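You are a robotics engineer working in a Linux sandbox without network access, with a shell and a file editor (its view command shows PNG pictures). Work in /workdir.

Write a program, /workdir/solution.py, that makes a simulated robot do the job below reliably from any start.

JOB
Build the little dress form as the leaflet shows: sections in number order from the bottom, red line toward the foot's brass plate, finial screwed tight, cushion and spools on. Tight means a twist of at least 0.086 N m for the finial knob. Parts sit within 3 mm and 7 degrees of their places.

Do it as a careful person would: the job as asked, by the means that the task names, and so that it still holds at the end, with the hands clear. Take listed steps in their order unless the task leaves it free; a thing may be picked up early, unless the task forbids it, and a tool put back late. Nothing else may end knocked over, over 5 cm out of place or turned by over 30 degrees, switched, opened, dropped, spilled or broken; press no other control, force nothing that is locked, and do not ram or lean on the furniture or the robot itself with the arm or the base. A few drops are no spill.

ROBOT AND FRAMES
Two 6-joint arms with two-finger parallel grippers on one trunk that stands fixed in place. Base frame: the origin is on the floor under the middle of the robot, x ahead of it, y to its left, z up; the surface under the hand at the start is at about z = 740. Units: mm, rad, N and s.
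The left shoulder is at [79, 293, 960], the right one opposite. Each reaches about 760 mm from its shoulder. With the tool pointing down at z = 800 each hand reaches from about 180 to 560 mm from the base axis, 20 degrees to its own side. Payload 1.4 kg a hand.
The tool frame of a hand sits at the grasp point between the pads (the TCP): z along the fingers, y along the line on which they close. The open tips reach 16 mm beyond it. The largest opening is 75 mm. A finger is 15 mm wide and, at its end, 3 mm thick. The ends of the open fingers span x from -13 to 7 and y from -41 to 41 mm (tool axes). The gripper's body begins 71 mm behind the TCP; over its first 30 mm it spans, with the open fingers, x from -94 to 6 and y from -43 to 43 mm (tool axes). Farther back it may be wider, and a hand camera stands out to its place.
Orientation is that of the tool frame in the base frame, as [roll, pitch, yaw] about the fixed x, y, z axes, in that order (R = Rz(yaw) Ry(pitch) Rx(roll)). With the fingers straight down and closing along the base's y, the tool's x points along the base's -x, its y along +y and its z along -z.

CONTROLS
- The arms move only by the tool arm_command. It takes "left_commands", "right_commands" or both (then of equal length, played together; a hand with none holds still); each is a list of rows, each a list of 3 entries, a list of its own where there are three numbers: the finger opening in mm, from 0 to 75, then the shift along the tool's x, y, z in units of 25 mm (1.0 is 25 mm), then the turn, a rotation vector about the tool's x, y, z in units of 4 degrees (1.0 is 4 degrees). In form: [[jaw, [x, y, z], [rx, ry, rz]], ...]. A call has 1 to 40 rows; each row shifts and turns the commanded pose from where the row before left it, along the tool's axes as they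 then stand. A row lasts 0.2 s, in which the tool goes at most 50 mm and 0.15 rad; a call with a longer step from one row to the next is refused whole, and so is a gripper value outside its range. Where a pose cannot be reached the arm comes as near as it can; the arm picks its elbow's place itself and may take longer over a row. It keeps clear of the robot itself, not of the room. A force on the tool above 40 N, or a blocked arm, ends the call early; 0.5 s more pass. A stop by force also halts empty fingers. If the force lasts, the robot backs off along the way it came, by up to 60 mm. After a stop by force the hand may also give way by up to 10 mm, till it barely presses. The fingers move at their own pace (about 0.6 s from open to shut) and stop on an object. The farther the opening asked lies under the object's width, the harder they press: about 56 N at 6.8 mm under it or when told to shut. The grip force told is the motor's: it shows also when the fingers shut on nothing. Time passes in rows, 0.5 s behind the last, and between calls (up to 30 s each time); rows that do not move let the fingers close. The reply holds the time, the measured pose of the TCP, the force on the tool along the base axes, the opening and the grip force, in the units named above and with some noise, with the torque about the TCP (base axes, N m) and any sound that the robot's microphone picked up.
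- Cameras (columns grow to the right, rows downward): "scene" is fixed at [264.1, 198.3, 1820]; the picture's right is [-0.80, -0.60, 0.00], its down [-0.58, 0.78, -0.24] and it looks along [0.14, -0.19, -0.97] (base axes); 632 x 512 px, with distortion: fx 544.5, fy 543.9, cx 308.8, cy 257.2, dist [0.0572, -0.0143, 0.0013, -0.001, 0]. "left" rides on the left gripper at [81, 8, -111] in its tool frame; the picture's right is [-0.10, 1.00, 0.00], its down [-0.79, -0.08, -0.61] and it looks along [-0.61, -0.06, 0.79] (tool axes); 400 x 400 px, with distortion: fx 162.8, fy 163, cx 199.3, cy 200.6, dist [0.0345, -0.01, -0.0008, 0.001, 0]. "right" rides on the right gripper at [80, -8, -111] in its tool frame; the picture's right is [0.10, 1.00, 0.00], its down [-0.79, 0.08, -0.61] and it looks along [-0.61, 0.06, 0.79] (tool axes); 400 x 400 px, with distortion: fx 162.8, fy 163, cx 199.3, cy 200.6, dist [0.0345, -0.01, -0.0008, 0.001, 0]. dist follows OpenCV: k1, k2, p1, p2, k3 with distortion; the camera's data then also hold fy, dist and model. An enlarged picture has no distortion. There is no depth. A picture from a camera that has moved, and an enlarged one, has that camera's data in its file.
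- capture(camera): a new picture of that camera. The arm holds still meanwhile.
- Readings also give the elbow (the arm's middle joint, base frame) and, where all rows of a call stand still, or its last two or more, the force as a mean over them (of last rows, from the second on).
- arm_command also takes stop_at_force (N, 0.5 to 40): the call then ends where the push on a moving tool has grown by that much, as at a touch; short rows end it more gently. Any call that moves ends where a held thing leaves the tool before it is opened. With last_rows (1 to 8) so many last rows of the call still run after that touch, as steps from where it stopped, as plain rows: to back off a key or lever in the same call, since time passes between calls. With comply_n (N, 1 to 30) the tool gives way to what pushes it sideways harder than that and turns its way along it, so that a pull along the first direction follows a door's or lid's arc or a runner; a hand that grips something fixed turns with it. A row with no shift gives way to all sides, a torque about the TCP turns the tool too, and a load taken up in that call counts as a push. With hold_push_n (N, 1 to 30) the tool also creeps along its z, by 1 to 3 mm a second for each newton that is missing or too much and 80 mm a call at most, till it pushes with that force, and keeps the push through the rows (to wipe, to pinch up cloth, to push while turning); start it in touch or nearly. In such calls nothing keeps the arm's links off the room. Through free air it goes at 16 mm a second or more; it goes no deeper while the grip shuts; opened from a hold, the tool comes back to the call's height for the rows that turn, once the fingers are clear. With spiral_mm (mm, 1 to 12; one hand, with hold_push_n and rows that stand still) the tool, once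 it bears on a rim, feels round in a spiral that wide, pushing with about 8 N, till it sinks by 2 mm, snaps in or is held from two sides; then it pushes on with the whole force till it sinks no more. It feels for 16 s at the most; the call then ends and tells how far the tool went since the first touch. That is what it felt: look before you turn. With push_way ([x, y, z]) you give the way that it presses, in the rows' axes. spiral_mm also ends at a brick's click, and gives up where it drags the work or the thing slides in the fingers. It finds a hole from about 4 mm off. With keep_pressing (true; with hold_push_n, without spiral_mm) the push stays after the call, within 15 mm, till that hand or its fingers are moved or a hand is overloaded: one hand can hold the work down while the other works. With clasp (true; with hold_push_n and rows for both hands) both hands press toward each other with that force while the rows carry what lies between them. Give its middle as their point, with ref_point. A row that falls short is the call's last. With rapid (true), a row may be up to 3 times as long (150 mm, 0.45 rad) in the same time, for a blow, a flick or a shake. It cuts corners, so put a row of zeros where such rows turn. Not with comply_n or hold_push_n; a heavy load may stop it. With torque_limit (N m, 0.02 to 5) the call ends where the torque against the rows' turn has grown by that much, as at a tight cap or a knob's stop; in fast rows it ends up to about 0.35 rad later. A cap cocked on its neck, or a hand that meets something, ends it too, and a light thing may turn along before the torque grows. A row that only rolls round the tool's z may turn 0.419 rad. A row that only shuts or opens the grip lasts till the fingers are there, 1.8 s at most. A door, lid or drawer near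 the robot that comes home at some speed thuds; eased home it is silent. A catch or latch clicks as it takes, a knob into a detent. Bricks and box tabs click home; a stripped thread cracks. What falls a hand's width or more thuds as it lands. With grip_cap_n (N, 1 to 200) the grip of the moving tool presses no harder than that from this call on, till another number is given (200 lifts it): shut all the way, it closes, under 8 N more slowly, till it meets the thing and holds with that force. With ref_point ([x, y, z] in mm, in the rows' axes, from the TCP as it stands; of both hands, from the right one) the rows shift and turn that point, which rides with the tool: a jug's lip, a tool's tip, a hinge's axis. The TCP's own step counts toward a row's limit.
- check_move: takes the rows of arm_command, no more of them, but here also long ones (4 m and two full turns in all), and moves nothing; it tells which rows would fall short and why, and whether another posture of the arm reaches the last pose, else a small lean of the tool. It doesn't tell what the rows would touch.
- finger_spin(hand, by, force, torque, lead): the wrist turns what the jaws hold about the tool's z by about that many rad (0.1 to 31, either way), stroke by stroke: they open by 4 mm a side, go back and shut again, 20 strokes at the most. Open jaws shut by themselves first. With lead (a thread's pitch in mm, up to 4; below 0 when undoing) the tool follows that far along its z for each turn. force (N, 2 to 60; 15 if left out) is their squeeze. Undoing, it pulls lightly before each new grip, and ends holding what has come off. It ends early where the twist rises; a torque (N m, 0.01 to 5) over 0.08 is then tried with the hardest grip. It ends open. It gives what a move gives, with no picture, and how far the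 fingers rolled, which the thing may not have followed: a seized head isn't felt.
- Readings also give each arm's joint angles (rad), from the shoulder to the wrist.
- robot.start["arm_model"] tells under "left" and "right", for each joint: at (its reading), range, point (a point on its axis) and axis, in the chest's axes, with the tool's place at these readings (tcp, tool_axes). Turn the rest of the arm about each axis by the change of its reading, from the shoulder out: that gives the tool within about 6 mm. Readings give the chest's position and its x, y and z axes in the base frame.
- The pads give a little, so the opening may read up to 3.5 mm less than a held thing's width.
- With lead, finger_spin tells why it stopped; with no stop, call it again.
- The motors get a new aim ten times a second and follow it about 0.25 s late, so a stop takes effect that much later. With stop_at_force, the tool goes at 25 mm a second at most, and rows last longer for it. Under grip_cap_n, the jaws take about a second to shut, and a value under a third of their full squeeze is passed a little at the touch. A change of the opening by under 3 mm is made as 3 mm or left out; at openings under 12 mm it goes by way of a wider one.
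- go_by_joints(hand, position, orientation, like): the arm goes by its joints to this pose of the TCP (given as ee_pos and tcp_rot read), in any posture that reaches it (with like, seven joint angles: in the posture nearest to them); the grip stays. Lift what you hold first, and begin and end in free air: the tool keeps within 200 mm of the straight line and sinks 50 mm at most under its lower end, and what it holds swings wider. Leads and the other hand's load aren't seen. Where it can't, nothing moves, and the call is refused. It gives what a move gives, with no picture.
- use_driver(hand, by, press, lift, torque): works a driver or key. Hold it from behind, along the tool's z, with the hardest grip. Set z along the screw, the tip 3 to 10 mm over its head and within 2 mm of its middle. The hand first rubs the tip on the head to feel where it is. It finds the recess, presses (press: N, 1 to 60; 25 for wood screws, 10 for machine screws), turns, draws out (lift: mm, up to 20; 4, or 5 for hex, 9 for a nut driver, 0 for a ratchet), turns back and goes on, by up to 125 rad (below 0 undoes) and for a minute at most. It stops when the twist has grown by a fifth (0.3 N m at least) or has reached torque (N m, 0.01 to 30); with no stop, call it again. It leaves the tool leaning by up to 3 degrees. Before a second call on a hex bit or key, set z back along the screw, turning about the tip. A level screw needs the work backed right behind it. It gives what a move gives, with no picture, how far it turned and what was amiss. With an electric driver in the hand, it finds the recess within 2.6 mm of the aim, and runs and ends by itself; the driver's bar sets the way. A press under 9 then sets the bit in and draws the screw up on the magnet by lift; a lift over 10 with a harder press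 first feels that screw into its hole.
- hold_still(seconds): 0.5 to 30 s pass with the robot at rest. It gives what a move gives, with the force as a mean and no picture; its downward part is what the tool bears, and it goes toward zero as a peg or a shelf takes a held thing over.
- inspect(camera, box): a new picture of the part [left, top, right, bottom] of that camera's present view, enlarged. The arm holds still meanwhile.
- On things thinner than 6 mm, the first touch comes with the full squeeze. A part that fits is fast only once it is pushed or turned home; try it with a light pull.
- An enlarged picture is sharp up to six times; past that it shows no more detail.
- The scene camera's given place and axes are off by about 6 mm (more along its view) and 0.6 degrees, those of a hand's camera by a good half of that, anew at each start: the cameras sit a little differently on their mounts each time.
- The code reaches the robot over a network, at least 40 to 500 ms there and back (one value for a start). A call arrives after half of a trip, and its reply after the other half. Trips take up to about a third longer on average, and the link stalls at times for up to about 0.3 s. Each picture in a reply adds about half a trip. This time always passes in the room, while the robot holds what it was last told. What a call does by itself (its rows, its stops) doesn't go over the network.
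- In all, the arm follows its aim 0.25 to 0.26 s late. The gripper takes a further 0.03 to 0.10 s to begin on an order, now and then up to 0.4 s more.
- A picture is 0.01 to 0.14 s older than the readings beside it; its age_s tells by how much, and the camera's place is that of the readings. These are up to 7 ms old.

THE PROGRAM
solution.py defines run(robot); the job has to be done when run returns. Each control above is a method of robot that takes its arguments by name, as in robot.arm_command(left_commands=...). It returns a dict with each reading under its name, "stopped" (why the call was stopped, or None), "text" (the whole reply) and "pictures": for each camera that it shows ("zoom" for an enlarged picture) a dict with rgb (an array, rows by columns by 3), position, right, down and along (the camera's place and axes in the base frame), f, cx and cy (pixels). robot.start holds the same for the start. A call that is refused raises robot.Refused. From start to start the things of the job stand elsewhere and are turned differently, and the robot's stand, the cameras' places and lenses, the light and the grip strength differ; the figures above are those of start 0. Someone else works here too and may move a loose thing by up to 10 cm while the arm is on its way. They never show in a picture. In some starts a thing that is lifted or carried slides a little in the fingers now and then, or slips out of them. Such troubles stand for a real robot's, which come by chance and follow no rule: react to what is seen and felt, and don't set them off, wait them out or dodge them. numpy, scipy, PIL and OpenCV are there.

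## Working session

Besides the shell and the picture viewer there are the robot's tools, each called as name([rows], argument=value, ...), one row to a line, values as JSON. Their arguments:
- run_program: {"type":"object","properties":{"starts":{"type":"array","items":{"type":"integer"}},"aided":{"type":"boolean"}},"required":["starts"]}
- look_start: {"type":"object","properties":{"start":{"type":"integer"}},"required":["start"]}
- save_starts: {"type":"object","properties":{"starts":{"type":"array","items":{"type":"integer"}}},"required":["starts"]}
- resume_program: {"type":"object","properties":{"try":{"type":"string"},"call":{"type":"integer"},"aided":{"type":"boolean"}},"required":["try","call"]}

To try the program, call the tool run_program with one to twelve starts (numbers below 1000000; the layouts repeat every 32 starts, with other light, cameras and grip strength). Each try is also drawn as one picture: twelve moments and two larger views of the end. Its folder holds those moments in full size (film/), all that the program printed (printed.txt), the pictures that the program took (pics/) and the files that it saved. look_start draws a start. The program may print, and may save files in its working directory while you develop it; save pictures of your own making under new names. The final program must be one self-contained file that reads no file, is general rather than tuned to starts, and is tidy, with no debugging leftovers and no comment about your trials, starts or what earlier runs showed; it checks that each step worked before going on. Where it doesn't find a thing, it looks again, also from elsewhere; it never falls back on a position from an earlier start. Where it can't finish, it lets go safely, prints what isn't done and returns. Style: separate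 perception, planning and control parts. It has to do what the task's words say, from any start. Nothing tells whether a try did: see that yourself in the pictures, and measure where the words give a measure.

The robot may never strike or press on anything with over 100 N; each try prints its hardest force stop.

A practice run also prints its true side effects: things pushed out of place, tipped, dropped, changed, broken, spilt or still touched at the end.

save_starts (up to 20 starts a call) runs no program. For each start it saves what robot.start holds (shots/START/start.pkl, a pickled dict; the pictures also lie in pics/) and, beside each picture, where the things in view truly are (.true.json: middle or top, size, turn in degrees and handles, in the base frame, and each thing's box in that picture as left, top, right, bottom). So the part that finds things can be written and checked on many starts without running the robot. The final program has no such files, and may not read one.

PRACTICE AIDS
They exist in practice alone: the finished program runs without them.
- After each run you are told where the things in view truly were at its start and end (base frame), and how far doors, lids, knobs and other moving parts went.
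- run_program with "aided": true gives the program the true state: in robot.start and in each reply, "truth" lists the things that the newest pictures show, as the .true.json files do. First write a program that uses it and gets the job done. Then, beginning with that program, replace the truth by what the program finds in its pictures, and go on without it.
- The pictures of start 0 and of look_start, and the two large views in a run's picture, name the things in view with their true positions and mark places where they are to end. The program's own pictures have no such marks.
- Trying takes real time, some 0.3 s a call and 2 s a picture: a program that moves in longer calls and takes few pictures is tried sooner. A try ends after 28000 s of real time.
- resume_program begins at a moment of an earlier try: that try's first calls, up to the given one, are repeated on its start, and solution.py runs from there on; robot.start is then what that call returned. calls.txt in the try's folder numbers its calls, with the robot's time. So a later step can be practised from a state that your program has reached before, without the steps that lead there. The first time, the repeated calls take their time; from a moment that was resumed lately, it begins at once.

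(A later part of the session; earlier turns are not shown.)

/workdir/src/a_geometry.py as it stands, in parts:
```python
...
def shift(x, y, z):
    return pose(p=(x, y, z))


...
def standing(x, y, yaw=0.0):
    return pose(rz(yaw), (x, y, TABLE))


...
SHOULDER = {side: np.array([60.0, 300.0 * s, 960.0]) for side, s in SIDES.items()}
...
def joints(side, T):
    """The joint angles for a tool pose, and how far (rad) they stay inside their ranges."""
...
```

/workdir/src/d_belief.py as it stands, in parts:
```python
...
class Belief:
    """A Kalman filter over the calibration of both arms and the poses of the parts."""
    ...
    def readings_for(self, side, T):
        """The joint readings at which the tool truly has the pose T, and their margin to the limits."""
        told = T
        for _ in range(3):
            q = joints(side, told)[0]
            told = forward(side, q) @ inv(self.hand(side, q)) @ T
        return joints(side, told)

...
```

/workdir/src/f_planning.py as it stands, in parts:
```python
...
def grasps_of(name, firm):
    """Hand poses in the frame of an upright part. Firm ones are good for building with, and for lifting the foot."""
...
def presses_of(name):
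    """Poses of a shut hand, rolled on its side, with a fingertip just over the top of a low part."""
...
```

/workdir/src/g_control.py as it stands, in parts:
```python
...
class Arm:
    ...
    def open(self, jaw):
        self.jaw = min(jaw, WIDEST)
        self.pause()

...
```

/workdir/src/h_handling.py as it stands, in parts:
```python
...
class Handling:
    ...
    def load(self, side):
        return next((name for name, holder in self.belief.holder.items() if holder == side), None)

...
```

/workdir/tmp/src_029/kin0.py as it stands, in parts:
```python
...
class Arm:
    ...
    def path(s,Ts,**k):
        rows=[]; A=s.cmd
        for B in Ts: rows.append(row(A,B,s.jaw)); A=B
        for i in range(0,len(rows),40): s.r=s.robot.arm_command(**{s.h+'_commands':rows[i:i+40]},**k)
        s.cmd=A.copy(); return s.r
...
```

```bash
cd /workdir && cat src/c_vision.py src/e_eyes.py
```

```text
from b_shapes import *

# ======================================================================================================
# Perception: one picture
# ======================================================================================================


def colour_features(rgb):
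    """Log brightness, log red/green and log blue/green."""
    logs = np.log(rgb + 6.0)
    return np.stack([logs.mean(-1), logs[..., 0] - logs[..., 1], logs[..., 2] - logs[..., 1]], -1)


class View:
    """A picture with its lens."""

    def __init__(self, image, focal, centre, lens):
        self.image, self.focal, self.centre, self.lens = image, focal, centre, lens
        self.extent = np.array(image.shape[1::-1])

    @classmethod
    def of(cls, picture):
        return cls(picture["rgb"].astype(np.float32), np.array([picture["f"], picture.get("fy", picture["f"])]),
                   np.array([picture["cx"], picture["cy"]]), picture.get("dist"))

    def shrunk(self, factor):
        if factor < 1.2:
            return self
        size = np.round(self.extent / factor).astype(int)
        scale = size / self.extent
        return View(cv2.resize(self.image, tuple(size), interpolation=cv2.INTER_AREA), self.focal * scale,
                    (self.centre + 0.5) * scale - 0.5, self.lens)

    def distort(self, x):
        if self.lens is None:
            return x
        k1, k2, p1, p2 = self.lens[:4]
        r2 = np.minimum((x ** 2).sum(-1, keepdims=True), 4)
        return (x * (1 + k1 * r2 + k2 * r2 ** 2) + 2 * x[..., :1] * x[..., 1:] * [p1, p2]
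                + (r2 + 2 * x ** 2) * [p2, p1])

    def project(self, points):
        """Pixels of points given in the camera's frame."""
        return self.distort(points[..., :2] / np.maximum(points[..., 2:], 1)) * self.focal + self.centre

    def rays(self, pixels):
        x = seen = (pixels - self.centre) / self.focal
        for _ in range(4):
            x = x + seen - self.distort(x)
        return np.concatenate([x, np.ones_like(x[..., :1])], -1)

    def holds(self, pixels, border=0):
        return ((pixels >= border) & (pixels <= self.extent - 1 - border)).all(-1)

    def silhouette(self, solids, grown=0):
        """Mask of the pixels that the solids (shape, pose in the camera) cover."""
        mask = np.zeros(self.image.shape[:2], np.uint8)
        for shape, T in solids:
            points = carry(T, shape.vertices)
            if points[:, 2].min() > 5:
                pixels = np.round(np.clip(self.project(points), -4000, 4000) * 8).astype(np.int32)
                cv2.fillConvexPoly(mask, cv2.convexHull(pixels), 1, shift=3)
        return cv2.dilate(mask, np.ones((2 * grown + 1,) * 2, np.uint8)) > 0


def sample(image, pixels):
    return cv2.remap(image, pixels.astype(np.float32), None, cv2.INTER_LINEAR, borderMode=cv2.BORDER_REPLICATE)


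def cast(rays, solids):
    """Depth and material (-1 for none) of what rays (x, y, 1) meet first."""
    depth, material = np.full(len(rays), 1e5), np.full(len(rays), -1)
    for shape, T in solids:
        points = carry(T, shape.vertices)
        if points[:, 2].min() < 5:
            continue
        flat = points[:, :2] / points[:, 2:]
        near = np.flatnonzero(((rays[:, :2] > flat.min(0)) & (rays[:, :2] < flat.max(0))).all(1))
        if not len(near):
            continue
        normals, corners = shape.normals @ T[:3, :3].T, points[shape.faces]
        offsets = (normals * corners[:, 0]).sum(1)
        facing = np.flatnonzero(offsets < 0)
        corners, through = corners[facing], rays[near]
        inside = np.all([through @ np.cross(corners[:, i], corners[:, i - 1]).T >= 0 for i in range(3)], 0)
        ray, face = np.nonzero(inside)
        ray, face = near[ray], facing[face]
        z = offsets[face] / np.minimum((rays[ray] * normals[face]).sum(1), -1e-9)
        np.minimum.at(depth, ray, z)
        first = z <= depth[ray]
        material[ray[first]] = shape.materials[face[first]]
    return depth, material


class Outline:
    """Points on the visible edges of a posed shape, each matched to an edge in the picture."""

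    def __init__(self, view, shape, T, others, reach, on_felt):
        self.view = view
        self.spread(shape, T, others)
        if len(self.points):
            self.match(reach, on_felt)

    def spread(self, shape, T, others):
        view, vertices = self.view, carry(T, shape.vertices)
        facing = ((shape.normals @ T[:3, :3].T) * vertices[shape.faces[:, 0]]).sum(1) < 0
        a, b, one, two, sharp = shape.edges.T
        shown = (facing[one] != facing[two]) | (facing[one] & (sharp > 0))
        a, b, pixels = a[shown], b[shown], view.project(vertices)
        lengths = np.minimum(norm(pixels[b] - pixels[a], axis=1), 1000) + 1e-9
        ends = np.cumsum(lengths)
        step = max(3.0, ends[-1] / 400)
        along = np.arange(step / 2, ends[-1], step)
        edge = np.searchsorted(ends, along)
        a, b, share = a[edge], b[edge], ((ends[edge] - along) / lengths[edge])[:, None]
        points = vertices[a] * share + vertices[b] * (1 - share)
        normals = (pixels[b] - pixels[a])[:, ::-1] * [1, -1] / lengths[edge, None]
        rays = points / np.maximum(points[:, 2:], 1)
        aside = np.pad(normals, ((0, 0), (0, 1))) * np.maximum(0.3 / np.maximum(points[:, 2:], 1), 1 / view.focal[0])
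        depth, material = cast(np.vstack([rays, rays - aside, rays + aside]), [(shape, T), *others])
        depth, material = depth.reshape(3, -1), material.reshape(3, -1)
        seen = (depth[0] > points[:, 2] - 1) & (points[:, 2] > 10) & view.holds(view.project(points), 3)
        self.points, self.normals = carry(inv(T), points[seen]), normals[seen]
        self.pixels, self.sides = view.project(points[seen]), material[1:, seen]

    def match(self, reach, on_felt):
        """Seeks along each normal the step in colour that the materials on the two sides should give."""
        offsets = np.arange(-reach - 3, reach + 3.01, 0.5)
        lines = self.pixels[:, None] + self.normals[:, None] * offsets[:, None]
        tangents = (self.normals[:, ::-1] * [1, -1])[:, None]
        profiles = sum(sample(self.view.image, lines + tangents * k) for k in (-1.5, 0, 1.5)) / 3
        slopes = 2 * ndimage.gaussian_filter1d(colour_features(profiles + 6), 1.6, axis=1, order=1)
        expected = PALETTE[np.maximum(self.sides[1], 0)] - PALETTE[np.maximum(self.sides[0], 0)]
        tint = norm(expected[:, 1:], axis=1)
        weights = np.column_stack([0.7 * np.clip(expected[:, 0] / 0.5, -1, 1),
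                                   2.0 * expected[:, 1:] / np.maximum(tint, 0.18)[:, None]])
        scores = (slopes * weights[:, None]).sum(2) + 0.3 * abs(slopes[..., 0])
        self.contrast = np.clip(tint / 0.2 + abs(expected[:, 0]) / 0.7, 0.15, 1)
        if not on_felt:
            free = (self.sides < 0).any(0)
            scores[free] = (1.6 * norm(slopes[..., 1:], axis=2) + abs(slopes[..., 0]))[free]
        rows = np.arange(len(scores))
        best = (scores * np.exp(-0.5 * (offsets / reach) ** 2) * (abs(offsets) <= reach)).argmax(1)
        best = np.clip(best, 4, len(offsets) - 5)
        light = ndimage.gaussian_filter1d((profiles / 255) ** 2.2, 1.6, axis=1, order=1)
        ridge = (light * light[rows, best][:, None]).sum(2)
        window = best[:, None] + np.arange(-3, 4)
        peak = window[rows, ridge[rows[:, None], window].argmax(1)]
        before, top, after = (ridge[rows, peak + k] for k in (-1, 0, 1))
        fine = np.clip(0.5 * (before - after) / np.minimum(before - 2 * top + after, -1e-12), -1, 1)
        self.found = self.pixels + self.normals * (offsets[peak] + 0.5 * fine)[:, None]
        self.strength = np.clip((scores[rows, best] - 0.025) / 0.06, 0, 1) * (abs(peak - best) < 3)

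    def errors(self, T):
        """The distances in pixels left at pose T, and how a twist of T shrinks them."""
        points = carry(T, self.points)
        across = self.normals * self.view.focal / points[:, 2:]
        pull = np.column_stack([across, -(across * points[:, :2]).sum(1) / points[:, 2]]) @ T[:3, :3]
        return (((self.found - self.view.project(points)) * self.normals).sum(1),
                np.hstack([pull, np.cross(self.points, pull)]))


class Sighting:
    """A shape fitted to a picture: its pose in the camera, how well it fits, and what the picture tells of it."""

    def __init__(self, view, shape, guess, doubt, others, on_felt, slack, start=None):
        """The guess has the covariance doubt; the edges are sought up to slack mm from the start."""
        self.shape, self.pose = shape, guess if start is None else start
        self.quality = self.support = self.marked = 0.0
        self.pixel = pixel = max(carry(guess, shape.middle)[2], 30) / view.focal[0]
        trust = np.linalg.inv(doubt + np.diag([0.01] * 3 + [1e-6] * 3))
        coarse = max(slack / pixel / 5, 1)
        for factor, reach in ((coarse, 5), (coarse, 3), (coarse ** 0.5, 3), (1, 2)):
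            outline = Outline(view.shrunk(factor), shape, self.pose, others, reach, on_felt)
            if len(outline.points) < 12:
                return
            for scale in (reach / 2, reach / 4, 0.6):
                errors, slopes = outline.errors(self.pose)
                weights = outline.strength / (1 + (errors / scale) ** 2) ** 2
                weighted = slopes.T * weights / (0.25 * max(1, weights.sum() / 80))
                self.information, pull = weighted @ slopes, weighted @ errors
                step = np.linalg.solve(self.information + trust, pull + trust @ twist(inv(self.pose) @ guess))
                self.pose, self.pull = self.pose @ nudge(step), pull - self.information @ step
        close = abs(outline.errors(self.pose)[0]) < max(0.7, shape.tolerance / pixel)
        met = close * np.minimum(2 * outline.strength, 1)
        self.support = outline.contrast @ met
        self.quality = self.support / outline.contrast.sum()
        marks = np.isin(outline.sides, [MATERIAL["red"], MATERIAL["brass"]]).any(0)
        self.marked = met[marks].sum() / (marks.sum() + 1)
        self.outline = outline

    def measurement(self, expected):
        """The twist from an expected pose to the seen one, and its covariance."""
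        noise = np.linalg.inv(self.information + np.diag([1e-4] * 3 + [1e-1] * 3))
        middle = carry(self.pose, self.shape.middle)
        ray = middle @ self.pose[:3, :3]
        relative = 0.5 * self.pixel / self.shape.size
        bias = np.diag([(0.2 * self.pixel + 0.04) ** 2] * 3 + [(1.5 * relative + 0.002) ** 2] * 3)
        bias[:3, :3] += np.outer(ray, ray) * (relative + 0.001) ** 2
        lever = adjoint(shift(*self.shape.middle))
        return twist(inv(expected) @ self.pose) + noise @ self.pull, noise + lever @ bias @ lever.T


def felt_share(features):
    """How surely each pixel is felt, from its colour features next to the felt's."""
    return 1 / (1 + np.exp(np.clip((norm(features[..., 1:], axis=-1) - 0.19) / 0.025, -20, 20)))


class Colouring:
    """How well each pixel of a picture suits each material; rates poses of a shape by that."""

    def __init__(self, view, felt, hidden):
        self.view = view = view.shrunk(view.focal[0] / 260)
        features = colour_features(cv2.GaussianBlur(view.image, (0, 0), 0.6)) - felt
        bare = felt_share(features)
        spread = 0.11 + 0.12 * norm(PALETTE[:, 1:], axis=1)
        distance = ((features - PALETTE[:, None, None]) / np.column_stack([spread * 0 + 0.55, spread, spread])
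                    [:, None, None]) ** 2
        maps = (1 - bare) * (0.1 + 0.9 * np.exp(-0.5 * distance.sum(3))) - bare
        maps[MATERIAL["felt"]] = 0
        self.maps = np.pad(maps * ~view.silhouette(hidden), ((0, 0), (1, 1), (1, 1)))

    def rate(self, shape, poses):
        """Grows with the area that a shape covers at each pose and with the share of it that suits."""
        turned = poses[:, :3, :3].transpose(0, 2, 1)
        points = shape.patches @ turned + poses[:, None, :3, 3]
        facing = -np.einsum("ijk,ijk->ij", shape.patch_normals @ turned, points)
        pixels = np.clip(self.view.project(points) + 1.5, 0, self.view.extent + 1).astype(int)
        suits = self.maps[shape.patch_materials, pixels[..., 1], pixels[..., 0]]
        areas = np.maximum(facing, 0) / np.maximum(points[..., 2], 30) ** 3 * shape.patch_area
        suited = (areas * suits).sum(1)
        return suited * abs(suited) / (areas.sum(1) + 1e-9)

    def climb(self, shape, start, doubt, count=300, rounds=4):
        """The best rated pose near a start with the covariance doubt, and its rating."""
        random = np.random.default_rng(0)
        values, vectors = np.linalg.eigh(doubt)
        root = vectors * np.sqrt(np.maximum(values, 0))
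        for scale in 0.55 ** np.arange(rounds):
            twists = random.normal(size=(count, 6)) @ root.T * scale
            twists[0] = 0
            poses = np.tile(np.eye(4), (count, 1, 1))
            poses[:, :3, :3], poses[:, :3, 3] = Rotation.from_rotvec(twists[:, 3:]).as_matrix(), twists[:, :3]
            ratings = self.rate(shape, start @ poses)
            start = start @ poses[ratings.argmax()]
        return start, ratings.max()
from d_belief import *

# ======================================================================================================
# Perception: looking through a wrist camera
# ======================================================================================================

CELL = 2.5
MAP_X, MAP_Y = np.arange(100, 950, CELL), np.arange(-800, 800, CELL)
MAP_POINTS = np.stack(np.meshgrid(MAP_X, MAP_Y, [TABLE], indexing="ij"), -1)[:, :, 0]


def note(*words):
    pass


class Eye:
    """Takes the pictures of one wrist camera and turns them into beliefs."""

    def __init__(self, robot, belief, arm):
        self.robot, self.belief, self.arm, self.side = robot, belief, arm, arm.side
        self.wide = View.of(robot.start["pictures"][self.side])
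        self.felts, self.tried, self.records = [], [], []

    def develop(self, picture):
        self.arm.read_camera(pose(np.array([picture["right"], picture["down"], picture["along"]]).T,
                                  picture["position"]))
        return View.of(picture)

    def glance(self):
        self.arm.steady()
        self.wide = self.develop(self.robot.capture(camera=self.side)["pictures"][self.side])
        return self.wide

    def pixels(self, points):
        """Where points of the room show in the whole picture."""
        return self.wide.project(carry(inv(self.belief.camera(self.side)), points))

    def zoom(self, points, border):
        """An enlarged picture of the points with a border (mm) round them."""
        self.arm.steady()
        pixels = np.clip(self.pixels(points), 0, 400)
        distance = norm(np.mean(points, 0) - self.belief.camera(self.side)[:3, 3])
        middle = (pixels.min(0) + pixels.max(0)) / 2
        half = np.clip(np.ptp(pixels, axis=0).max() / 2 + border * self.wide.focal[0] / distance, 34, 199)
        u, v = np.clip(middle, half, 400 - half)
        box = [int(u - half), int(v - half), int(u + half), int(v + half)]
        return self.develop(self.robot.inspect(camera=self.side, box=box)["pictures"]["zoom"])

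    def hand_solids(self, gap=None):
        T = inv(self.belief.mount(self.side))
        return [(shape, T) for shape in PALM + finger_shapes(round(self.arm.gap if gap is None else gap))]

    def part_solids(self, *left_out):
        T = inv(self.belief.camera(self.side))
        return [(SHAPES[name], T @ self.belief.where(name)) for name in self.belief.poses if name not in left_out]

    @property
    def felt(self):
        return np.median(self.felts, 0)

    def learn_felt(self, view):
        """The felt's colour is the commonest one in the middle of the table."""
        points = MAP_POINTS[(abs(MAP_POINTS[..., 0] - 430) < 180) & (abs(MAP_POINTS[..., 1]) < 480)][::7]
        pixels = self.pixels(points)
        u, v = pixels[view.holds(pixels) & (pixels[:, 1] < 175)].astype(int).T
        if len(u) > 300:
            self.felts.append(np.median(colour_features(view.image[v, u]), 0))

    def check_fingers(self):
        """Finds the open fingers in the picture, which tells how the camera sits on the hand."""
        view = self.zoom(carry(self.belief.hand(self.side), OPEN_FINGERS.vertices[OPEN_FINGERS.vertices[:, 2] > -25]), 3)
        seen, slopes = self.belief.expect(self.side, None)
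        doubt, palm = self.belief.doubt(slopes), [(shape, seen) for shape in PALM]
        slack = float(np.clip(3 * math.sqrt(doubt[0, 0]), 2, 7))
        sighting = Sighting(view, OPEN_FINGERS, seen, doubt, palm, False, slack)
        ok = sighting.quality > 0.45 and self.belief.absorb(self.side, None, sighting)
        note("fingers", self.side, sighting, ok)
        return ok

    def before_felt(self, name):
        """Whether the camera has the felt close behind a part."""
        middle = carry(self.belief.where(name), SHAPES[name].middle)
        ray = middle - self.belief.camera(self.side)[:3, 3]
        return (middle[2] - TABLE) * norm(ray) < -130 * ray[2] and not self.belief.on_foot(name)

    def measure(self, view, name, least=0.5, moved=np.zeros(6)):
        """Refines the pose of a part, which may have moved by a spread; tells whether it showed within that."""
        before = self.belief.covariance.copy()
        self.belief.loosen(name, moved)
        shape, (seen, slopes) = SHAPES[name], self.belief.expect(self.side, name)
        on_felt = self.before_felt(name)
        least *= 0.7 if name == "foot" else 1.0
        doubt, starts = self.belief.doubt(slopes), [seen]
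        turn = (name not in ROUND) * math.sqrt(doubt[5, 5])
        spread = math.sqrt(np.trace(doubt[:3, :3]) + (np.trace(doubt[3:5, 3:5]) + turn ** 2) * shape.radius ** 2)
        if spread > (4 if on_felt else 8):
            starts.append(Colouring(view, self.felt, self.hand_solids()).climb(shape, seen, 2 * doubt)[0])
        if turn > 0.05 and not on_felt:
            starts += [seen @ pose(rz(sign * 1.5 * turn)) for sign in (1, -1)]
        others, slack = self.hand_solids() + self.part_solids(name), min(1.5 + 1.5 * spread, 6)
        sighting = max((Sighting(view, shape, seen, doubt, others, on_felt, slack, start) for start in starts),
                       key=lambda sighting: sighting.quality)
        ok = sighting.quality > least and sighting.support > 10 and self.belief.absorb(self.side, name, sighting)
        note("measure", name, sighting, ok, spread)
        if not ok:
            self.belief.covariance = before
        return ok

    def in_sight(self, name):
        """The share of a part that the whole picture shows past the hand."""
        points = carry(self.belief.expect(self.side, name)[0], SHAPES[name].patches[::4])
        shown = self.wide.holds(self.wide.project(points), 3) & (points[:, 2] > 30)
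        rays = points / np.maximum(points[:, 2:], 1)
        return np.mean(shown & (cast(rays, self.hand_solids())[0] > points[:, 2]))

    def table_masks(self, view, camera, height, hand, parts, fringe=0):
        """Which map cells, lifted to a height, show in a picture, which show felt, and which a known part.

        Things count as wider by a fringe of pixels.
        """
        points = carry(inv(camera), MAP_POINTS + UP * height)
        pixels = view.project(points)
        bare = felt_share(colour_features(cv2.GaussianBlur(view.image, (0, 0), 0.7)) - self.felt)
        layers = [view.silhouette(hand, 4 + fringe), ndimage.minimum_filter(bare, 2 * fringe + 1),
                  view.silhouette(parts, 2 + fringe)]
        layers = sample(np.dstack(layers).astype(np.float32), pixels)
        steep = camera[2, 3] - TABLE > 0.5 * norm(points, axis=2)
        shown = view.holds(pixels, 2) & (points[..., 2] > 30) & (layers[..., 0] < 0.5) & steep
        return shown, shown & (layers[..., 1] > 0.5), shown & (layers[..., 2] > 0.5)

    def strangers(self, view):
        """Places and half widths of things on the felt that no known part explains, nearest first."""
        camera = self.belief.camera(self.side)
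        shown, bare, known = self.table_masks(view, camera, 10, self.hand_solids(), self.part_solids())
        depth = cv2.distanceTransform((shown & ~bare & ~known).astype(np.uint8), cv2.DIST_L2, 5) * CELL
        depth = cv2.GaussianBlur(depth, (0, 0), 1.5)

        def share(mask, reach):
            return cv2.blur(mask.astype(np.float32), (int(2 * reach / CELL),) * 2)

        peaks = (depth == ndimage.maximum_filter(depth, 15)) & (depth > 6.5) & (depth < 80)
        peaks &= (share(shown, 38) > 0.97) & (share(bare | known, 110) > 0.35 * share(shown, 110))
        peaks &= (abs(MAP_POINTS[..., 0] - 510) < 320) & (abs(MAP_POINTS[..., 1]) < 660)
        found = zip(MAP_POINTS[peaks] + UP * 10, depth[peaks])
        return sorted(found, key=lambda item: norm(item[0] - camera[:3, 3]))

    def candidates(self, colouring, spot):
        """For each kind of part, the best rated place that covers a spot: upright, and fallen if it has been lost."""
        camera, rated = self.belief.camera(self.side), []
        lost = self.belief.lost
        for name, rest in [(name, rest) for name in SHAPES for rest in [np.eye(4)] + FALLS[name] * (name in lost)]:
            shape, ray = SHAPES[name], spot - camera[:3, 3]
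            base = spot + ray / ray[2] * (TABLE + carry(rest, shape.centre)[2] - spot[2])
            plain = (name in ROUND or name == "pole") and abs(rest[2, 2]) > 0.99
            yaws = [0.0] if plain else np.arange(6) * math.pi / 6
            steps = np.linspace(-0.28, 0.28, 9) * shape.size
            poses = np.array([standing(base[0], base[1], yaw) for yaw in yaws]).repeat(81, 0)
            poses[:, :2, 3] += np.tile(list(itertools.product(steps, steps)), (len(yaws), 1))
            poses = inv(camera) @ poses @ rest
            start = poses[colouring.rate(shape, poses).argmax()]
            spread = adjoint(inv(rest)) * ([0.04 * shape.size] * 2 + [0, 0, 0, 0.2 * (not plain)])
            seen, rating = colouring.climb(shape, start, spread @ spread.T, 60, 3)
            turns = [0, 0.52, 1.05] if plain and name == "pole" else [0] if plain else [0, math.pi]
            rated.append((rating, name, [camera @ seen @ inv(rest) @ pose(rz(turn)) @ rest for turn in turns]))
        return sorted(rated, key=lambda item: -item[0])

    def identify(self, spot, half_width):
        """Looks closely at a spot; gives the name and the sighting of the part that fits there best."""
        reach = 105 if half_width > 36 else 66 if half_width > 16 else 55
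        view = self.zoom(spot + reach * np.array([[1, 0, 0], [-1, 0, 0], [0, 1, 0], [0, -1, 0]]), 0)
        others = self.hand_solids() + self.part_solids()
        rated = self.candidates(Colouring(view, self.felt, others), spot)
        camera, fits = self.belief.camera(self.side), []
        for rating, name, poses in rated[:8 if self.belief.lost else 5]:
            if rating <= max(0.55 * rated[0][0], 0):
                break
            for T in poses:
                trial = copy.deepcopy(self.belief)
                trial.put(name, T, on_table(20, 0.3))
                seen, slopes = trial.expect(self.side, name)
                sighting = Sighting(view, SHAPES[name], seen, trial.doubt(slopes), others, True, 5.0)
                fits.append((sighting.quality + 0.2 * sighting.marked, name, sighting, rating / rated[0][0]))
        fits.sort(key=lambda fit: -fit[0])
        note("identify", spot, half_width, fits)
        return fits[0][1:3] if fits else (None, None)

    def adopt(self, name, sighting):
        """Takes a newly seen part into the belief, resting on the table."""
        camera = self.belief.camera(self.side)
        T = camera @ sighting.pose
        rest = SHAPES[name].resting(T[:3, :3] if lean(T) > 0.5 else rz(heading(T)))
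        ray = T[:3, 3] - camera[:3, 3]
        rest[:3, 3] = camera[:3, 3] + ray * (TABLE + rest[2, 3] - camera[2, 3]) / ray[2]
        self.belief.put(name, rest, on_table(30, 0.3))
        if not self.belief.absorb(self.side, name, sighting):
            self.belief.forget(name)
        return name in self.belief.poses

    def confirm(self, name, spread):
        """Looks for a part where it is believed to be, and then farther and farther round there."""
        view = self.zoom(carry(self.belief.where(name), SHAPES[name].vertices), 16)
        return any(self.measure(view, name, least, spread * scale)
                   for scale, least in ((1, 0.5), (3, 0.55), (7, 0.6)))

    def vacated(self, view, name):
        """The share of a part's believed place that shows bare felt."""
        points = carry(self.belief.expect(self.side, name)[0], SHAPES[name].patches)
        colours = sample(view.image, view.project(points)[None])
        return felt_share(colour_features(colours) - self.felt).mean()

    def sweep(self, fixed=()):
        """Takes a whole picture, checks the parts in it that aren't fixed, and names the things that are new."""
        view = self.glance()
        self.learn_felt(view)
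        self.records.append((view, self.arm.q, self.belief.pushed[self.side], self.arm.gap))
        for name in sorted(self.belief.poses, key=lambda name: -SHAPES[name].size):
            if name in fixed or name in self.belief.holder or self.in_sight(name) < (0.6 if name == "foot" else 0.9):
                continue
            if not self.measure(view, name) and self.vacated(view, name) > 0.25:
                if not self.confirm(name, on_table(2.5, 0.07)):
                    note("GONE", name)
                    self.belief.forget(name)
        seen_here = []
        while wanted := set(SHAPES) - set(self.belief.poses) - set(fixed):
            spots = [(spot, width) for spot, width in self.strangers(view)
                     if all(norm(spot - other) > 25 for other in seen_here)
                     and sum(norm(spot - other) < 30 for other in self.tried) < 2]
            if not spots:
                break
            seen_here.append(spots[0][0])
            name, sighting = self.identify(*spots[0])
            least = 0.5 if name in ("cushion", "foot") else 0.6
            if not (name in wanted and sighting.quality > least and self.adopt(name, sighting)):
                self.tried.append(spots[0][0])


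def chart_table(eyes, belief):
    """From the whole pictures so far: the mask of the table top, and points on all things that aren't parts."""
    levels = [4, 14, 26, 42, 62, 90, 130, 180, 250]
    clear = np.zeros((len(levels), *MAP_POINTS.shape[:2]), bool)
    foreign = np.zeros(MAP_POINTS.shape[:2], bool)
    watched = foreign.copy()
    for eye in eyes:
        for view, q, pushed, gap in eye.records:
            camera, hand = belief.hand(eye.side, q, pushed) @ belief.mount(eye.side), eye.hand_solids(gap)
            parts = [(SHAPES[name], inv(camera) @ T) for name, T in belief.poses.items()]
            for level, height in enumerate(levels[:-1]):
                shown, bare, known = eye.table_masks(view, camera, height, hand, parts, 3)
                clear[level] |= bare
                if level == 0:
                    foreign |= shown & ~bare & ~known
                    watched |= shown
    clear[-1] = True
    labels = ndimage.label(ndimage.binary_opening(clear[0], iterations=2))[0]
    felt = labels == np.bincount(labels[labels > 0]).argmax()
    top = cv2.fillConvexPoly(np.zeros(felt.shape, np.uint8), cv2.convexHull(cv2.findNonZero(felt.astype(np.uint8))), 1) > 0
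    taken = np.zeros(felt.shape, np.uint8)
    for name, T in belief.poses.items():
        cells = (carry(T, SHAPES[name].vertices)[:, 1::-1] - [MAP_Y[0], MAP_X[0]]) / CELL
        cv2.fillConvexPoly(taken, cv2.convexHull(np.round(cells).astype(np.int32)), 1)
    blocked = (foreign | ~watched) & ~clear[0] & ~ndimage.binary_dilation(taken, iterations=6)
    blocked = ndimage.binary_opening(blocked & (ndimage.binary_erosion(top, iterations=4) | (MAP_POINTS[..., 0] > 480)))
    heights = np.array(levels)[clear.argmax(0)] * blocked
    points = []
    for height in range(4, 250, 8):
        solid = heights > height
        rim = solid & ~(ndimage.binary_erosion(solid, border_value=1) & (heights > height + 8))
        points.append(MAP_POINTS[rim][::2 if height < 60 else 5] + UP * height)
    return top & ~blocked, np.vstack(points)
```

```bash
cd /workdir && cat src/a_geometry.py src/z_dev.py tmp/build.py tmp/main_all.py tmp/main_sl.py tmp/main_drop.py
```

```text
"""Builds the little dress form with two soft arms and their wrist cameras.

Units are mm, rad and N. A pose is a 4 x 4 matrix; a twist is a shift followed by a rotation vector.
Each part has its origin in the middle of its underside, z up, and its front (red line, plate) at -y.
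"""
import collections
import copy
import functools
import itertools
import math

import cv2
import numpy as np
from scipy import ndimage
from scipy.sparse.csgraph import dijkstra
from scipy.spatial import cKDTree
from scipy.spatial.transform import Rotation

# ======================================================================================================
# Geometry and kinematics
# ======================================================================================================

TABLE = 740.0
UP = np.array([0.0, 0.0, 1.0])
norm = np.linalg.norm


def rx(a):
    c, s = math.cos(a), math.sin(a)
    return np.array([[1, 0, 0], [0, c, -s], [0, s, c]])


def ry(a):
    c, s = math.cos(a), math.sin(a)
    return np.array([[c, 0, s], [0, 1, 0], [-s, 0, c]])


def rz(a):
    c, s = math.cos(a), math.sin(a)
    return np.array([[c, -s, 0], [s, c, 0], [0, 0, 1]])


def pose(R=np.eye(3), p=(0, 0, 0)):
    T = np.eye(4)
    T[:3, :3], T[:3, 3] = R, p
    return T


def shift(x, y, z):
    return pose(p=(x, y, z))


def inv(T):
    return pose(T[:3, :3].T, -T[:3, :3].T @ T[:3, 3])


def carry(T, points):
    return np.asarray(points) @ T[:3, :3].T + T[:3, 3]


def nudge(t):
    """The pose of a twist."""
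    return pose(cv2.Rodrigues(np.array(t[3:], float))[0], t[:3])


def twist(T):
    """The twist of a pose."""
    return np.concatenate([T[:3, 3], Rotation.from_matrix(T[:3, :3]).as_rotvec()])


def adjoint(T):
    """Takes small twists from the frame T to its parent frame."""
    x, y, z = T[:3, 3]
    A = np.zeros((6, 6))
    A[:3, :3] = A[3:, 3:] = T[:3, :3]
    A[:3, 3:] = np.array([[0, -z, y], [z, 0, -x], [-y, x, 0]]) @ T[:3, :3]
    return A


def blend(A, B, share):
    """The pose that lies a share of the straight way from A to B."""
    return A @ nudge(twist(inv(A) @ B) * share)


def wrap(angle):
    return (angle + math.pi) % math.tau - math.pi


def heading(T):
    return math.atan2(T[1, 0], T[0, 0])


def lean(T):
    """How far the z axis of a pose is off the vertical."""
    return math.acos(np.clip(T[2, 2], -1, 1))


def standing(x, y, yaw=0.0):
    return pose(rz(yaw), (x, y, TABLE))


DOWN = np.diag([-1.0, 1.0, -1.0])


def tool(position, azimuth, tilt):
    """A hand whose fingers close level and point down, tilted forward along the azimuth."""
    return pose(rz(azimuth) @ ry(-tilt) @ DOWN, position)


SIDES = {"left": 1, "right": -1}
SHOULDER = {side: np.array([60.0, 300.0 * s, 960.0]) for side, s in SIDES.items()}
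MOUNT = {side: pose(rz(math.pi / 2 + 0.0977 * s) @ rx(-0.659), (80.4, 7.87 * s, -110.8))
         for side, s in SIDES.items()}
UPPER_ARM, FOREARM, WRIST, HAND = 264.0, np.array([245.0, 0.0, 60.0]), 74.0, np.array([44.0, 0.0, 166.3])
JOINT_LOW = np.array([-2.5, -1.536, -1.15, -3.107, -1.536, -2.059])
JOINT_HIGH = np.array([2.5, 2.059, 1.483, -0.035, 1.536, 2.059])
# The elbow's angle from which on an arm counts as stretched.
STRETCHED = -0.6
LINK_MASS = np.array([1.4, 1.0, 0.4, 0.4, 0.9])


def chain(side, q):
    """The tool's pose, and a point on each joint's axis and that axis."""
    turned = rz(q[0])
    shoulder = SHOULDER[side] + turned[:, 0] * 20
    elbow = shoulder + (turned @ ry(q[1]))[:, 2] * UPPER_ARM
    wrist = elbow + turned @ ry(q[1] + q[2]) @ FOREARM
    pitched = turned @ ry(q[1] + q[2] + q[3])
    knuckle = wrist - pitched[:, 2] * WRIST
    R = pitched @ rx(-q[4]) @ rz(-q[5]) @ DOWN
    points = np.array([SHOULDER[side], shoulder, elbow, wrist, knuckle, knuckle])
    axes = np.array([UP, turned[:, 1], turned[:, 1], turned[:, 1], -pitched[:, 0], R[:, 2]])
    return pose(R, knuckle + R @ HAND), points, axes


def forward(side, q):
    return chain(side, q)[0]


def joints(side, T):
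    """The joint angles for a tool pose, and how far (rad) they stay inside their ranges."""
    knuckle = T[:3, 3] - T[:3, :3] @ HAND - SHOULDER[side]
    turn = math.atan2(knuckle[1], knuckle[0])
    M = rz(-turn) @ T[:3, :3] @ DOWN
    pitch = math.atan2(M[0, 2], M[2, 2])
    out = math.hypot(knuckle[0], knuckle[1]) - 20 + WRIST * math.sin(pitch)
    high = knuckle[2] + WRIST * math.cos(pitch)
    forearm = math.hypot(FOREARM[0], FOREARM[2])
    cosine = (out ** 2 + high ** 2 - UPPER_ARM ** 2 - forearm ** 2) / (2 * UPPER_ARM * forearm)
    bend = math.acos(max(-1.0, min(1.0, cosine)))
    lift = math.atan2(out, high) - math.atan2(forearm * math.sin(bend), UPPER_ARM + forearm * math.cos(bend))
    elbow = bend - math.atan2(FOREARM[0], FOREARM[2])
    q = np.array([turn, lift, elbow, pitch - lift - elbow, math.asin(max(-1.0, min(1.0, M[1, 2]))),
                  math.atan2(-M[1, 0], M[1, 1])])
    return q, min((q - JOINT_LOW).min(), (JOINT_HIGH - q).min())


def gravity_torques(T, points, axes, load):
    """What the arm's own weight and a load at the tool put on each joint, in N m."""
    masses = np.array([(points[1] + points[2]) / 2, (points[2] + points[3]) / 2, points[3], points[4],
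                       points[4] + T[:3, 2] * 55])
    torques = -0.001 * load * np.cross(axes, T[:3, 3] - points)[:, 2]
    for joint, first in ((1, 0), (2, 1), (3, 3), (4, 4)):
        x, y, _ = LINK_MASS[first:] @ (masses[first:] - points[joint])
        torques[joint] += (axes[joint, 1] * x - axes[joint, 0] * y) * 0.00981
    return torques
from j_job import *
import os, pickle, time, traceback, glob, re
np.set_printoptions(precision=1, suppress=True, linewidth=200)
class Dev:
    """recording wrapper (development only)"""
    def __init__(s, robot):
        s.robot = robot; s.start = robot.start; s.Refused = robot.Refused; s.log = []; s.n = 0; s.pic = 0; s.truth = {}; s.t = 0
        s.keep(robot.start, 'start', {})
        s.resumed = robot.start.get('time', 1) > 0.5
        if s.resumed: s.start = pickle.load(open('/workdir/shots/0/start.pkl', 'rb'))
    def keep(s, r, name, k):
        if 'time' in r: s.t = r['time']
        if r.get('truth'):
            sp = 0
            for t in r['truth']:
                key = t['name']
                if 'spool' in key: key += str(sp); sp += 1
                s.truth[key] = t
            s.last_truth = r['truth']
        r = dict(r)
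        if r.get('pictures'): r['pictures'] = {c: {**p, 'rgb': None} for c, p in r['pictures'].items()}
        s.log.append((name, k, r))
    def __getattr__(s, name):
        if name.startswith('__'): raise AttributeError(name)
        def call(**k):
            r = getattr(s.robot, name)(**k); s.n += 1
            if r.get('pictures'): s.pic += 1
            s.keep(r, name, k)
            if r.get('stopped'): note('STOPPED', name, r['stopped'])
            if 'sound' in r.get('text', '').lower() or 'heard' in r.get('text', '').lower(): note('TEXT', r['text'][:900])
            return r
        return call
DEV = {}
def _fmt(w):
    if isinstance(w, Sighting): return 'q=%.2f n=%.0f px=%.2f' % (w.quality, w.support, w.pixel)
    if isinstance(w, float): return '%.2f' % w
    if isinstance(w, list) and w and isinstance(w[0], tuple) and len(w[0]) == 4: return ' | '.join('%s %.2f r%.2f' % (f[1], f[0], f[3]) for f in w[:4])
    return str(w)
def _note(*words):
    r = DEV['robot']
    extra = ''
    if str(words[0]) in ('measure', 'fingers'): extra = ' chi=%.0f' % getattr(DEV['job'].belief, 'surprise', -1)
    print('[c%d p%d t%.0f]' % (r.n, r.pic, r.t), *[_fmt(w) for w in words], extra, file=DEV['out'], flush=True)
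    sg = [w for w in words if isinstance(w, Sighting)] + [w[0][2] for w in words if isinstance(w, list) and w and isinstance(w[0], tuple) and len(w[0]) == 4]
    if sg and hasattr(sg[0], 'outline'):
        o = sg[0].outline; e = o.errors(sg[0].pose)[0]
        DEV.setdefault('marks', []).append((r.pic, words[0], str(words[1])[:12], o.view.project(carry(sg[0].pose, o.points)).astype(np.float16), e.astype(np.float16), o.strength.astype(np.float16)))
def _install():
    import sys
    for m in list(sys.modules.values()):
        if getattr(m, '__file__', '') and '/workdir/src/' in (m.__file__ or '') and hasattr(m, 'note'): m.note = _note
    globals()['note'] = _note
TRUE = {'iron foot': 'foot', 'pin cushion ring': 'cushion', 'turned pole': 'pole', 'hem board': 'hem board', 'hem section': 'section 1', 'hip section': 'section 2', 'seat section': 'section 3', 'belly section': 'section 4', 'waist section': 'section 5', 'rib section': 'section 6', 'bust section': 'section 7', 'shoulder section': 'shoulder', 'neck piece': 'neck', 'finial knob': 'finial'}
def compare(job, truth):
    sp = ['blue spool', 'yellow spool']; rows = []
    for t in truth:
        n = TRUE.get(t['name']) or (sp.pop(0) if 'spool' in t['name'] else None)
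        if n is None: continue
        if n not in job.belief.poses: note('MISSING', n, t['centre']); continue
        V = SHAPES[n].vertices; T = job.belief.where(n); c = carry(T, (V.min(0) + V.max(0)) / 2)
        dy = 0 if n in ROUND else np.degrees(wrap(heading(T) - np.radians(t['yaw'])))
        if n == 'pole': dy = (dy + 45) % 90 - 45
        rows.append((n, c, c - t['centre'], dy))
    if len(rows) > 3:
        A = np.vstack([[[1, 0, -c[1]], [0, 1, c[0]]] for n, c, d, y in rows]); b = np.concatenate([d[:2] for n, c, d, y in rows]); w = np.ones(len(b))
        for _ in range(10): x = np.linalg.lstsq(A * w[:, None], b * w, rcond=None)[0]; w = 1 / np.sqrt(1 + (b - A @ x) ** 2)
        res = (b - A @ x).reshape(-1, 2)
        note('COMPARE gauge', x * [1, 1, 1e3], 'worst %.1f mm' % abs(res).max(), 'yaw %.1f' % max(abs(r[3]) for r in rows), [(r[0], e.round(1).tolist(), round(r[3], 1)) for r, e in zip(rows, res) if abs(e).max() > 1.5 or abs(r[3]) > 3].__repr__())
def run(robot):
    r = Dev(robot); DEV.update(robot=r, out=open(os.environ.get('DEVLOG', 'log.txt'), 'w')); _install(); t0 = time.process_time()
    try:
        job = DEV['job'] = Job(r)
        dev_main(job, r)
    except Exception:
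        print(traceback.format_exc().strip().splitlines()[-1]); note('CRASH', traceback.format_exc())
    finally:
        note('cpu', time.process_time() - t0)
        if not os.environ.get('DEVLOG'): pickle.dump(r.log, open('log.pkl', 'wb'))
        pickle.dump(DEV.get('marks', []), open(os.environ.get('DEVLOG', 'log.txt')[:-4] + '_marks.pkl', 'wb'))
def attach(job, r):
    for o in [job, *job.arms.values(), *job.eyes.values()]: o.robot = r
def save(job, r, tag, index):
    attach(job, None); recs = {s: e.records for s, e in job.eyes.items()}
    for e in job.eyes.values(): e.records = []
    try:
        state = dict(index=index, belief=job.belief.__dict__, arms={s: a.__dict__.copy() for s, a in job.arms.items()}, eyes={s: dict(felts=e.felts, wide=View(e.wide.image[:1, :1], e.wide.focal, e.wide.centre, e.wide.lens).__dict__) for s, e in job.eyes.items()},
                     planner={k: v for k, v in job.planner.__dict__.items() if k != 'belief'}, job={k: v for k, v in job.__dict__.items() if k not in ('belief', 'arms', 'eyes', 'planner', 'robot', 'moves')})
        state['moves'] = {n: [(m.name, m.side, tuple(m.grasp), m.target) for m in v] for n, v in job.moves.items()}
        for a in state['arms'].values(): a.pop('belief'); a.pop('robot')
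        pickle.dump(state, open('ck_%04d_%s.pkl' % (r.n, tag.replace(' ', '')), 'wb'))
    finally:
        attach(job, r)
        for s, e in job.eyes.items(): e.records = recs[s]
def restore(job, f):
    st = pickle.load(open(f, 'rb')); job.belief.__dict__.update(st['belief']); job.__dict__.update(st['job'])
    for s in SIDES: job.arms[s].__dict__.update(st['arms'][s]); job.eyes[s].__dict__.update(st['eyes'][s]); w = st['eyes'][s]['wide']; job.eyes[s].wide = View(np.zeros((400, 400, 3), np.float32), w['focal'], w['centre'], w['lens'])
    for n, v in st.get('moves', {}).items(): job.moves[n] = [Move(a, 'lift', b, Grasp(*g), t, 0) for a, b, g, t in v]
    job.planner = Planner.__new__(Planner); job.planner.__dict__.update(st['planner']); job.planner.belief = job.belief
    return st['index']
def tell(r):
    d = {t['name'][:6]: t for t in getattr(r, 'last_truth', [])}
    s = 'TRUTH ' + ' '.join('%s' % int(d[n]['yaw']) if n in d else '.' for n in ['iron f','turned','hem bo','hem se','hip se','seat s','belly ','waist ','rib se','bust s','should','neck p','finial'])
    if 'finial' in d and 'should' in d: s += ' rel %d ' % ((d['finial']['yaw'] - d['should']['yaw'] + 180) % 360 - 180)
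    return s + [[int(v) for v in d[n]['centre']] for n in ('iron f', 'should', 'finial') if n in d].__repr__()
def run_all(job, r):
    def checkpointed():
        step = Job.next_step(job)
        if step and (step[0].__name__ != 'make_handy' or not job.handy):
            del job.next_step, job.form_twist
            save(job, r, step[0].__name__ + '_' + step[1], 0)
            job.next_step, job.form_twist = checkpointed, twisted
        return step
    def twisted(side):
        t = Job.form_twist(job, side)
        if r.truth: note(tell(r))
        return t
    if r.resumed:
        f = open('/workdir/tmp/resume_%s.txt' % re.search(r'start(\d+)', os.getcwd()).group(1)).read().strip(); restore(job, f); r.n = int(f.split('ck_')[1][:4]); note('RESUMED', f); job.tries.clear()
    else:
        job.survey()
        if r.truth: compare(job, list(r.truth.values()))
    job.next_step, job.form_twist = checkpointed, twisted
    job.work(); job.attempt(job.park); job.report(); note('END', job.built[-1:], job.tight, job.straight)
import sys,glob,re
# usage: build.py [dev_main_file]  (no argument: final program)
files=sorted(f for f in glob.glob('/workdir/src/[a-y]_*.py'))
dev=sys.argv[1:] 
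parts=[]
for f in files+(['/workdir/src/z_dev.py']+dev if dev else []):
    s=re.sub(r'^from [a-z]_\w+ import \*\n','',open(f).read(),flags=re.M).strip('\n')
    parts.append(s)
s='\n\n\n'.join(parts)+'\n'
if not dev:
    s=s.replace('def note(*words):\n    pass\n\n\n','')
    s=re.sub(r'^ *note\(.*\n','',s,flags=re.M)
open('/workdir/solution.py','w').write(s)
compile(s,'solution.py','exec'); print(len(s.splitlines()),'lines')
def dev_main(job, r):
    run_all(job, r)
def truth_of(r, key='waist'):
    return [(t['centre'], t['yaw'], t['tilt']) for t in r.truth.values() if key in t['name']]
def dev_main(job, r):
    f = open('/workdir/tmp/resume_35.txt').read().strip(); restore(job, f); r.n = 273
    name = 'section 5'; move = job.plan(name, 'slide'); job.begin(move); side, grasp = move.side, move.grasp
    arm, eye, belief = job.arms[side], job.eyes[side], job.belief; now = belief.where(name); T = now @ grasp.hand
    def tell(tag):
        eye.zoom(carry(now, SHAPES[name].vertices), 25)
        note(tag, 'tip', carry(inv(now) @ belief.hand(side), UP * TIP), truth_of(r), arm.force)
    arm.settle(shift(0, 0, 14) @ T, 2.0, 3.0); tell('over')
    arm.glide(T, 25); tell('at')
    belief.put(name, inv(grasp.hand), IN_HAND, side)
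    arm.weight = -2.5
    arm.glide(T, 25); tell('pressed')
    for k in range(1, 9):
        arm.glide(blend(now, move.target, k / 14) @ grasp.hand, 35); tell('step')
    job.release(side)
KEYS = {v: k for k, v in TRUE.items()}
def truth_of(r, name):
    key = KEYS.get(name, 'spool')
    return [(t['centre'], t['yaw'], t['tilt']) for t in r.truth.values() if key in t['name']]
def drop(job, r, name, height, roll, pitch):
    move = job.plan(name, 'lift')
    job.begin(move); job.pick(move); side = move.side; arm = job.arms[side]
    T = move.target @ inv(job.belief.poses[name])
    job.hover(side, T, height, height / 2)
    now = job.belief.hand(side)
    for k in (1, 0.7, 0.4):
        T = now @ pose(rx(roll * k) @ ry(pitch * k))
        q, m = job.belief.readings_for(side, T)
        if m > 0.05 and job.clearance(side, q) > 10: arm.follow([q], 100); break
    note('DROP', name, lean(job.belief.where(name)), job.belief.where(name)[:3, 3])
    arm.open(75); arm.pause(); job.belief.forget(name); job.moves[name].clear()
def dev_main(job, r):
    job.survey()
    import zlib
    start = int(os.getcwd().split('start')[-1]); rng = np.random.default_rng(start)
    lists = [['pole', 'section 3', 'neck'], ['blue spool', 'shoulder', 'finial'], ['hem board', 'pole', 'yellow spool'], ['finial', 'section 6', 'cushion'], ['shoulder', 'neck', 'section 1'], ['section 5', 'pole', 'finial']]
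    def checkpointed():
        step = Job.next_step(job)
        if step[0].__name__ not in ('find', 'stage') or step[0].__name__ == 'stage' and not job.belief.fallen(step[1]): return None
        note('STATE', step[1], truth_of(r, step[1]), step[1] in job.belief.poses and (carry(job.belief.where(step[1]), SHAPES[step[1]].middle), math.degrees(lean(job.belief.where(step[1])))))
        del job.next_step; save(job, r, step[0].__name__ + '_' + step[1], 0); job.next_step = checkpointed
        return step
    job.next_step = checkpointed
    for name in lists[start % 6]:
        if not job.attempt(drop, job, r, name, rng.uniform(110, 200), rng.uniform(-0.7, 0.7), rng.choice([-0.8, 0.8])): job.attempt(job.recover); continue
        job.attempt(job.recover); job.tries.clear(); job.work()
        note('RESULT', name, truth_of(r, name), name in job.belief.poses and not job.belief.fallen(name))
        if name not in job.belief.poses or job.belief.fallen(name): break
    job.attempt(job.park)
```

```bash
cd /workdir && cat > tmp/t40.py <<'E'
import sys; sys.path.insert(0,'/workdir/src')
from j_job import *
import json,glob
b=Belief()
def maxr(name,yaw,way='lift'):
    G=grasps_of(name,False) if way=='lift' else presses_of(name)
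    best=0
    for r in range(680,780,2):
        now=standing(60+r,300,yaw); ok=None
        for g in G:
            q,m=joints('left',shift(*(SHOULDER['left']-now[:3,3])*[.02,.02,0])@now@g.hand)
            if m>0 and all(b.readings_for('left',shift(0,0,h)@now@g.hand)[1]>0.03 for h in (0,45)): ok=g;break
        if not ok: break
        best=r
    return best
for n in ['section 5','section 1','hem board','neck','finial','blue spool','pole','shoulder','cushion','foot']:
    print(n,[maxr(n,y) for y in (0,0.8,1.57)], maxr(n,0,'slide'))
R=[]
for s in range(16):
    t=json.load(open(glob.glob(f'shots/{s}/pics/*scene*.true.json')[0]))
    t=t if isinstance(t,list) else t.get('things',t)
    for o in t:
        c=o.get('centre') or o.get('middle')
        if any(k in o['name'] for k in ('section','spool','neck','finial','turned','board','cushion','iron')) and c[1]<560:
            R.append((round(min(math.hypot(c[0]-60,c[1]-y) for y in (300,-300))),s,o['name'],c))
for x in sorted(R)[::-1][:14]: print(x)
E
python3 tmp/t40.py
```

```text
section 5 [740, 736, 724] 764
section 1 [740, 736, 724] 764
hem board [740, 736, 724] 764
neck [720, 720, 720] 762
finial [714, 714, 714] 0
blue spool [730, 730, 730] 0
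pole [734, 734, 734] 0
shoulder [736, 736, 736] 0
cushion [718, 718, 718] 748
foot [714, 0, 714] 0
(721, 3, 'turned pole', [739.0, 58.0, 786.0])
(720, 3, 'waist section', [750.0, -506.0, 754.0])
(712, 7, 'short thread spool', [760.0, -429.0, 756.0])
(707, 14, 'pin cushion ring', [709.0, 20.0, 750.0])
(704, 13, 'bust section', [710.0, 30.0, 754.0])
(687, 2, 'short thread spool', [737.0, -183.0, 756.0])
(683, 14, 'turned pole', [701.0, -64.0, 786.0])
(683, 7, 'shoulder section', [696.0, -51.0, 763.0])
(678, 11, 'turned pole', [681.0, 29.0, 786.0])
(672, 3, 'belly section', [710.0, 131.0, 754.0])
(666, 12, 'finial knob', [655.0, 1.0, 754.0])
(660, 1, 'short thread spool', [718.0, -345.0, 756.0])
(657, 6, 'short thread spool', [677.0, -73.0, 756.0])
(640, 13, 'short thread spool', [635.0, 20.0, 756.0])
```

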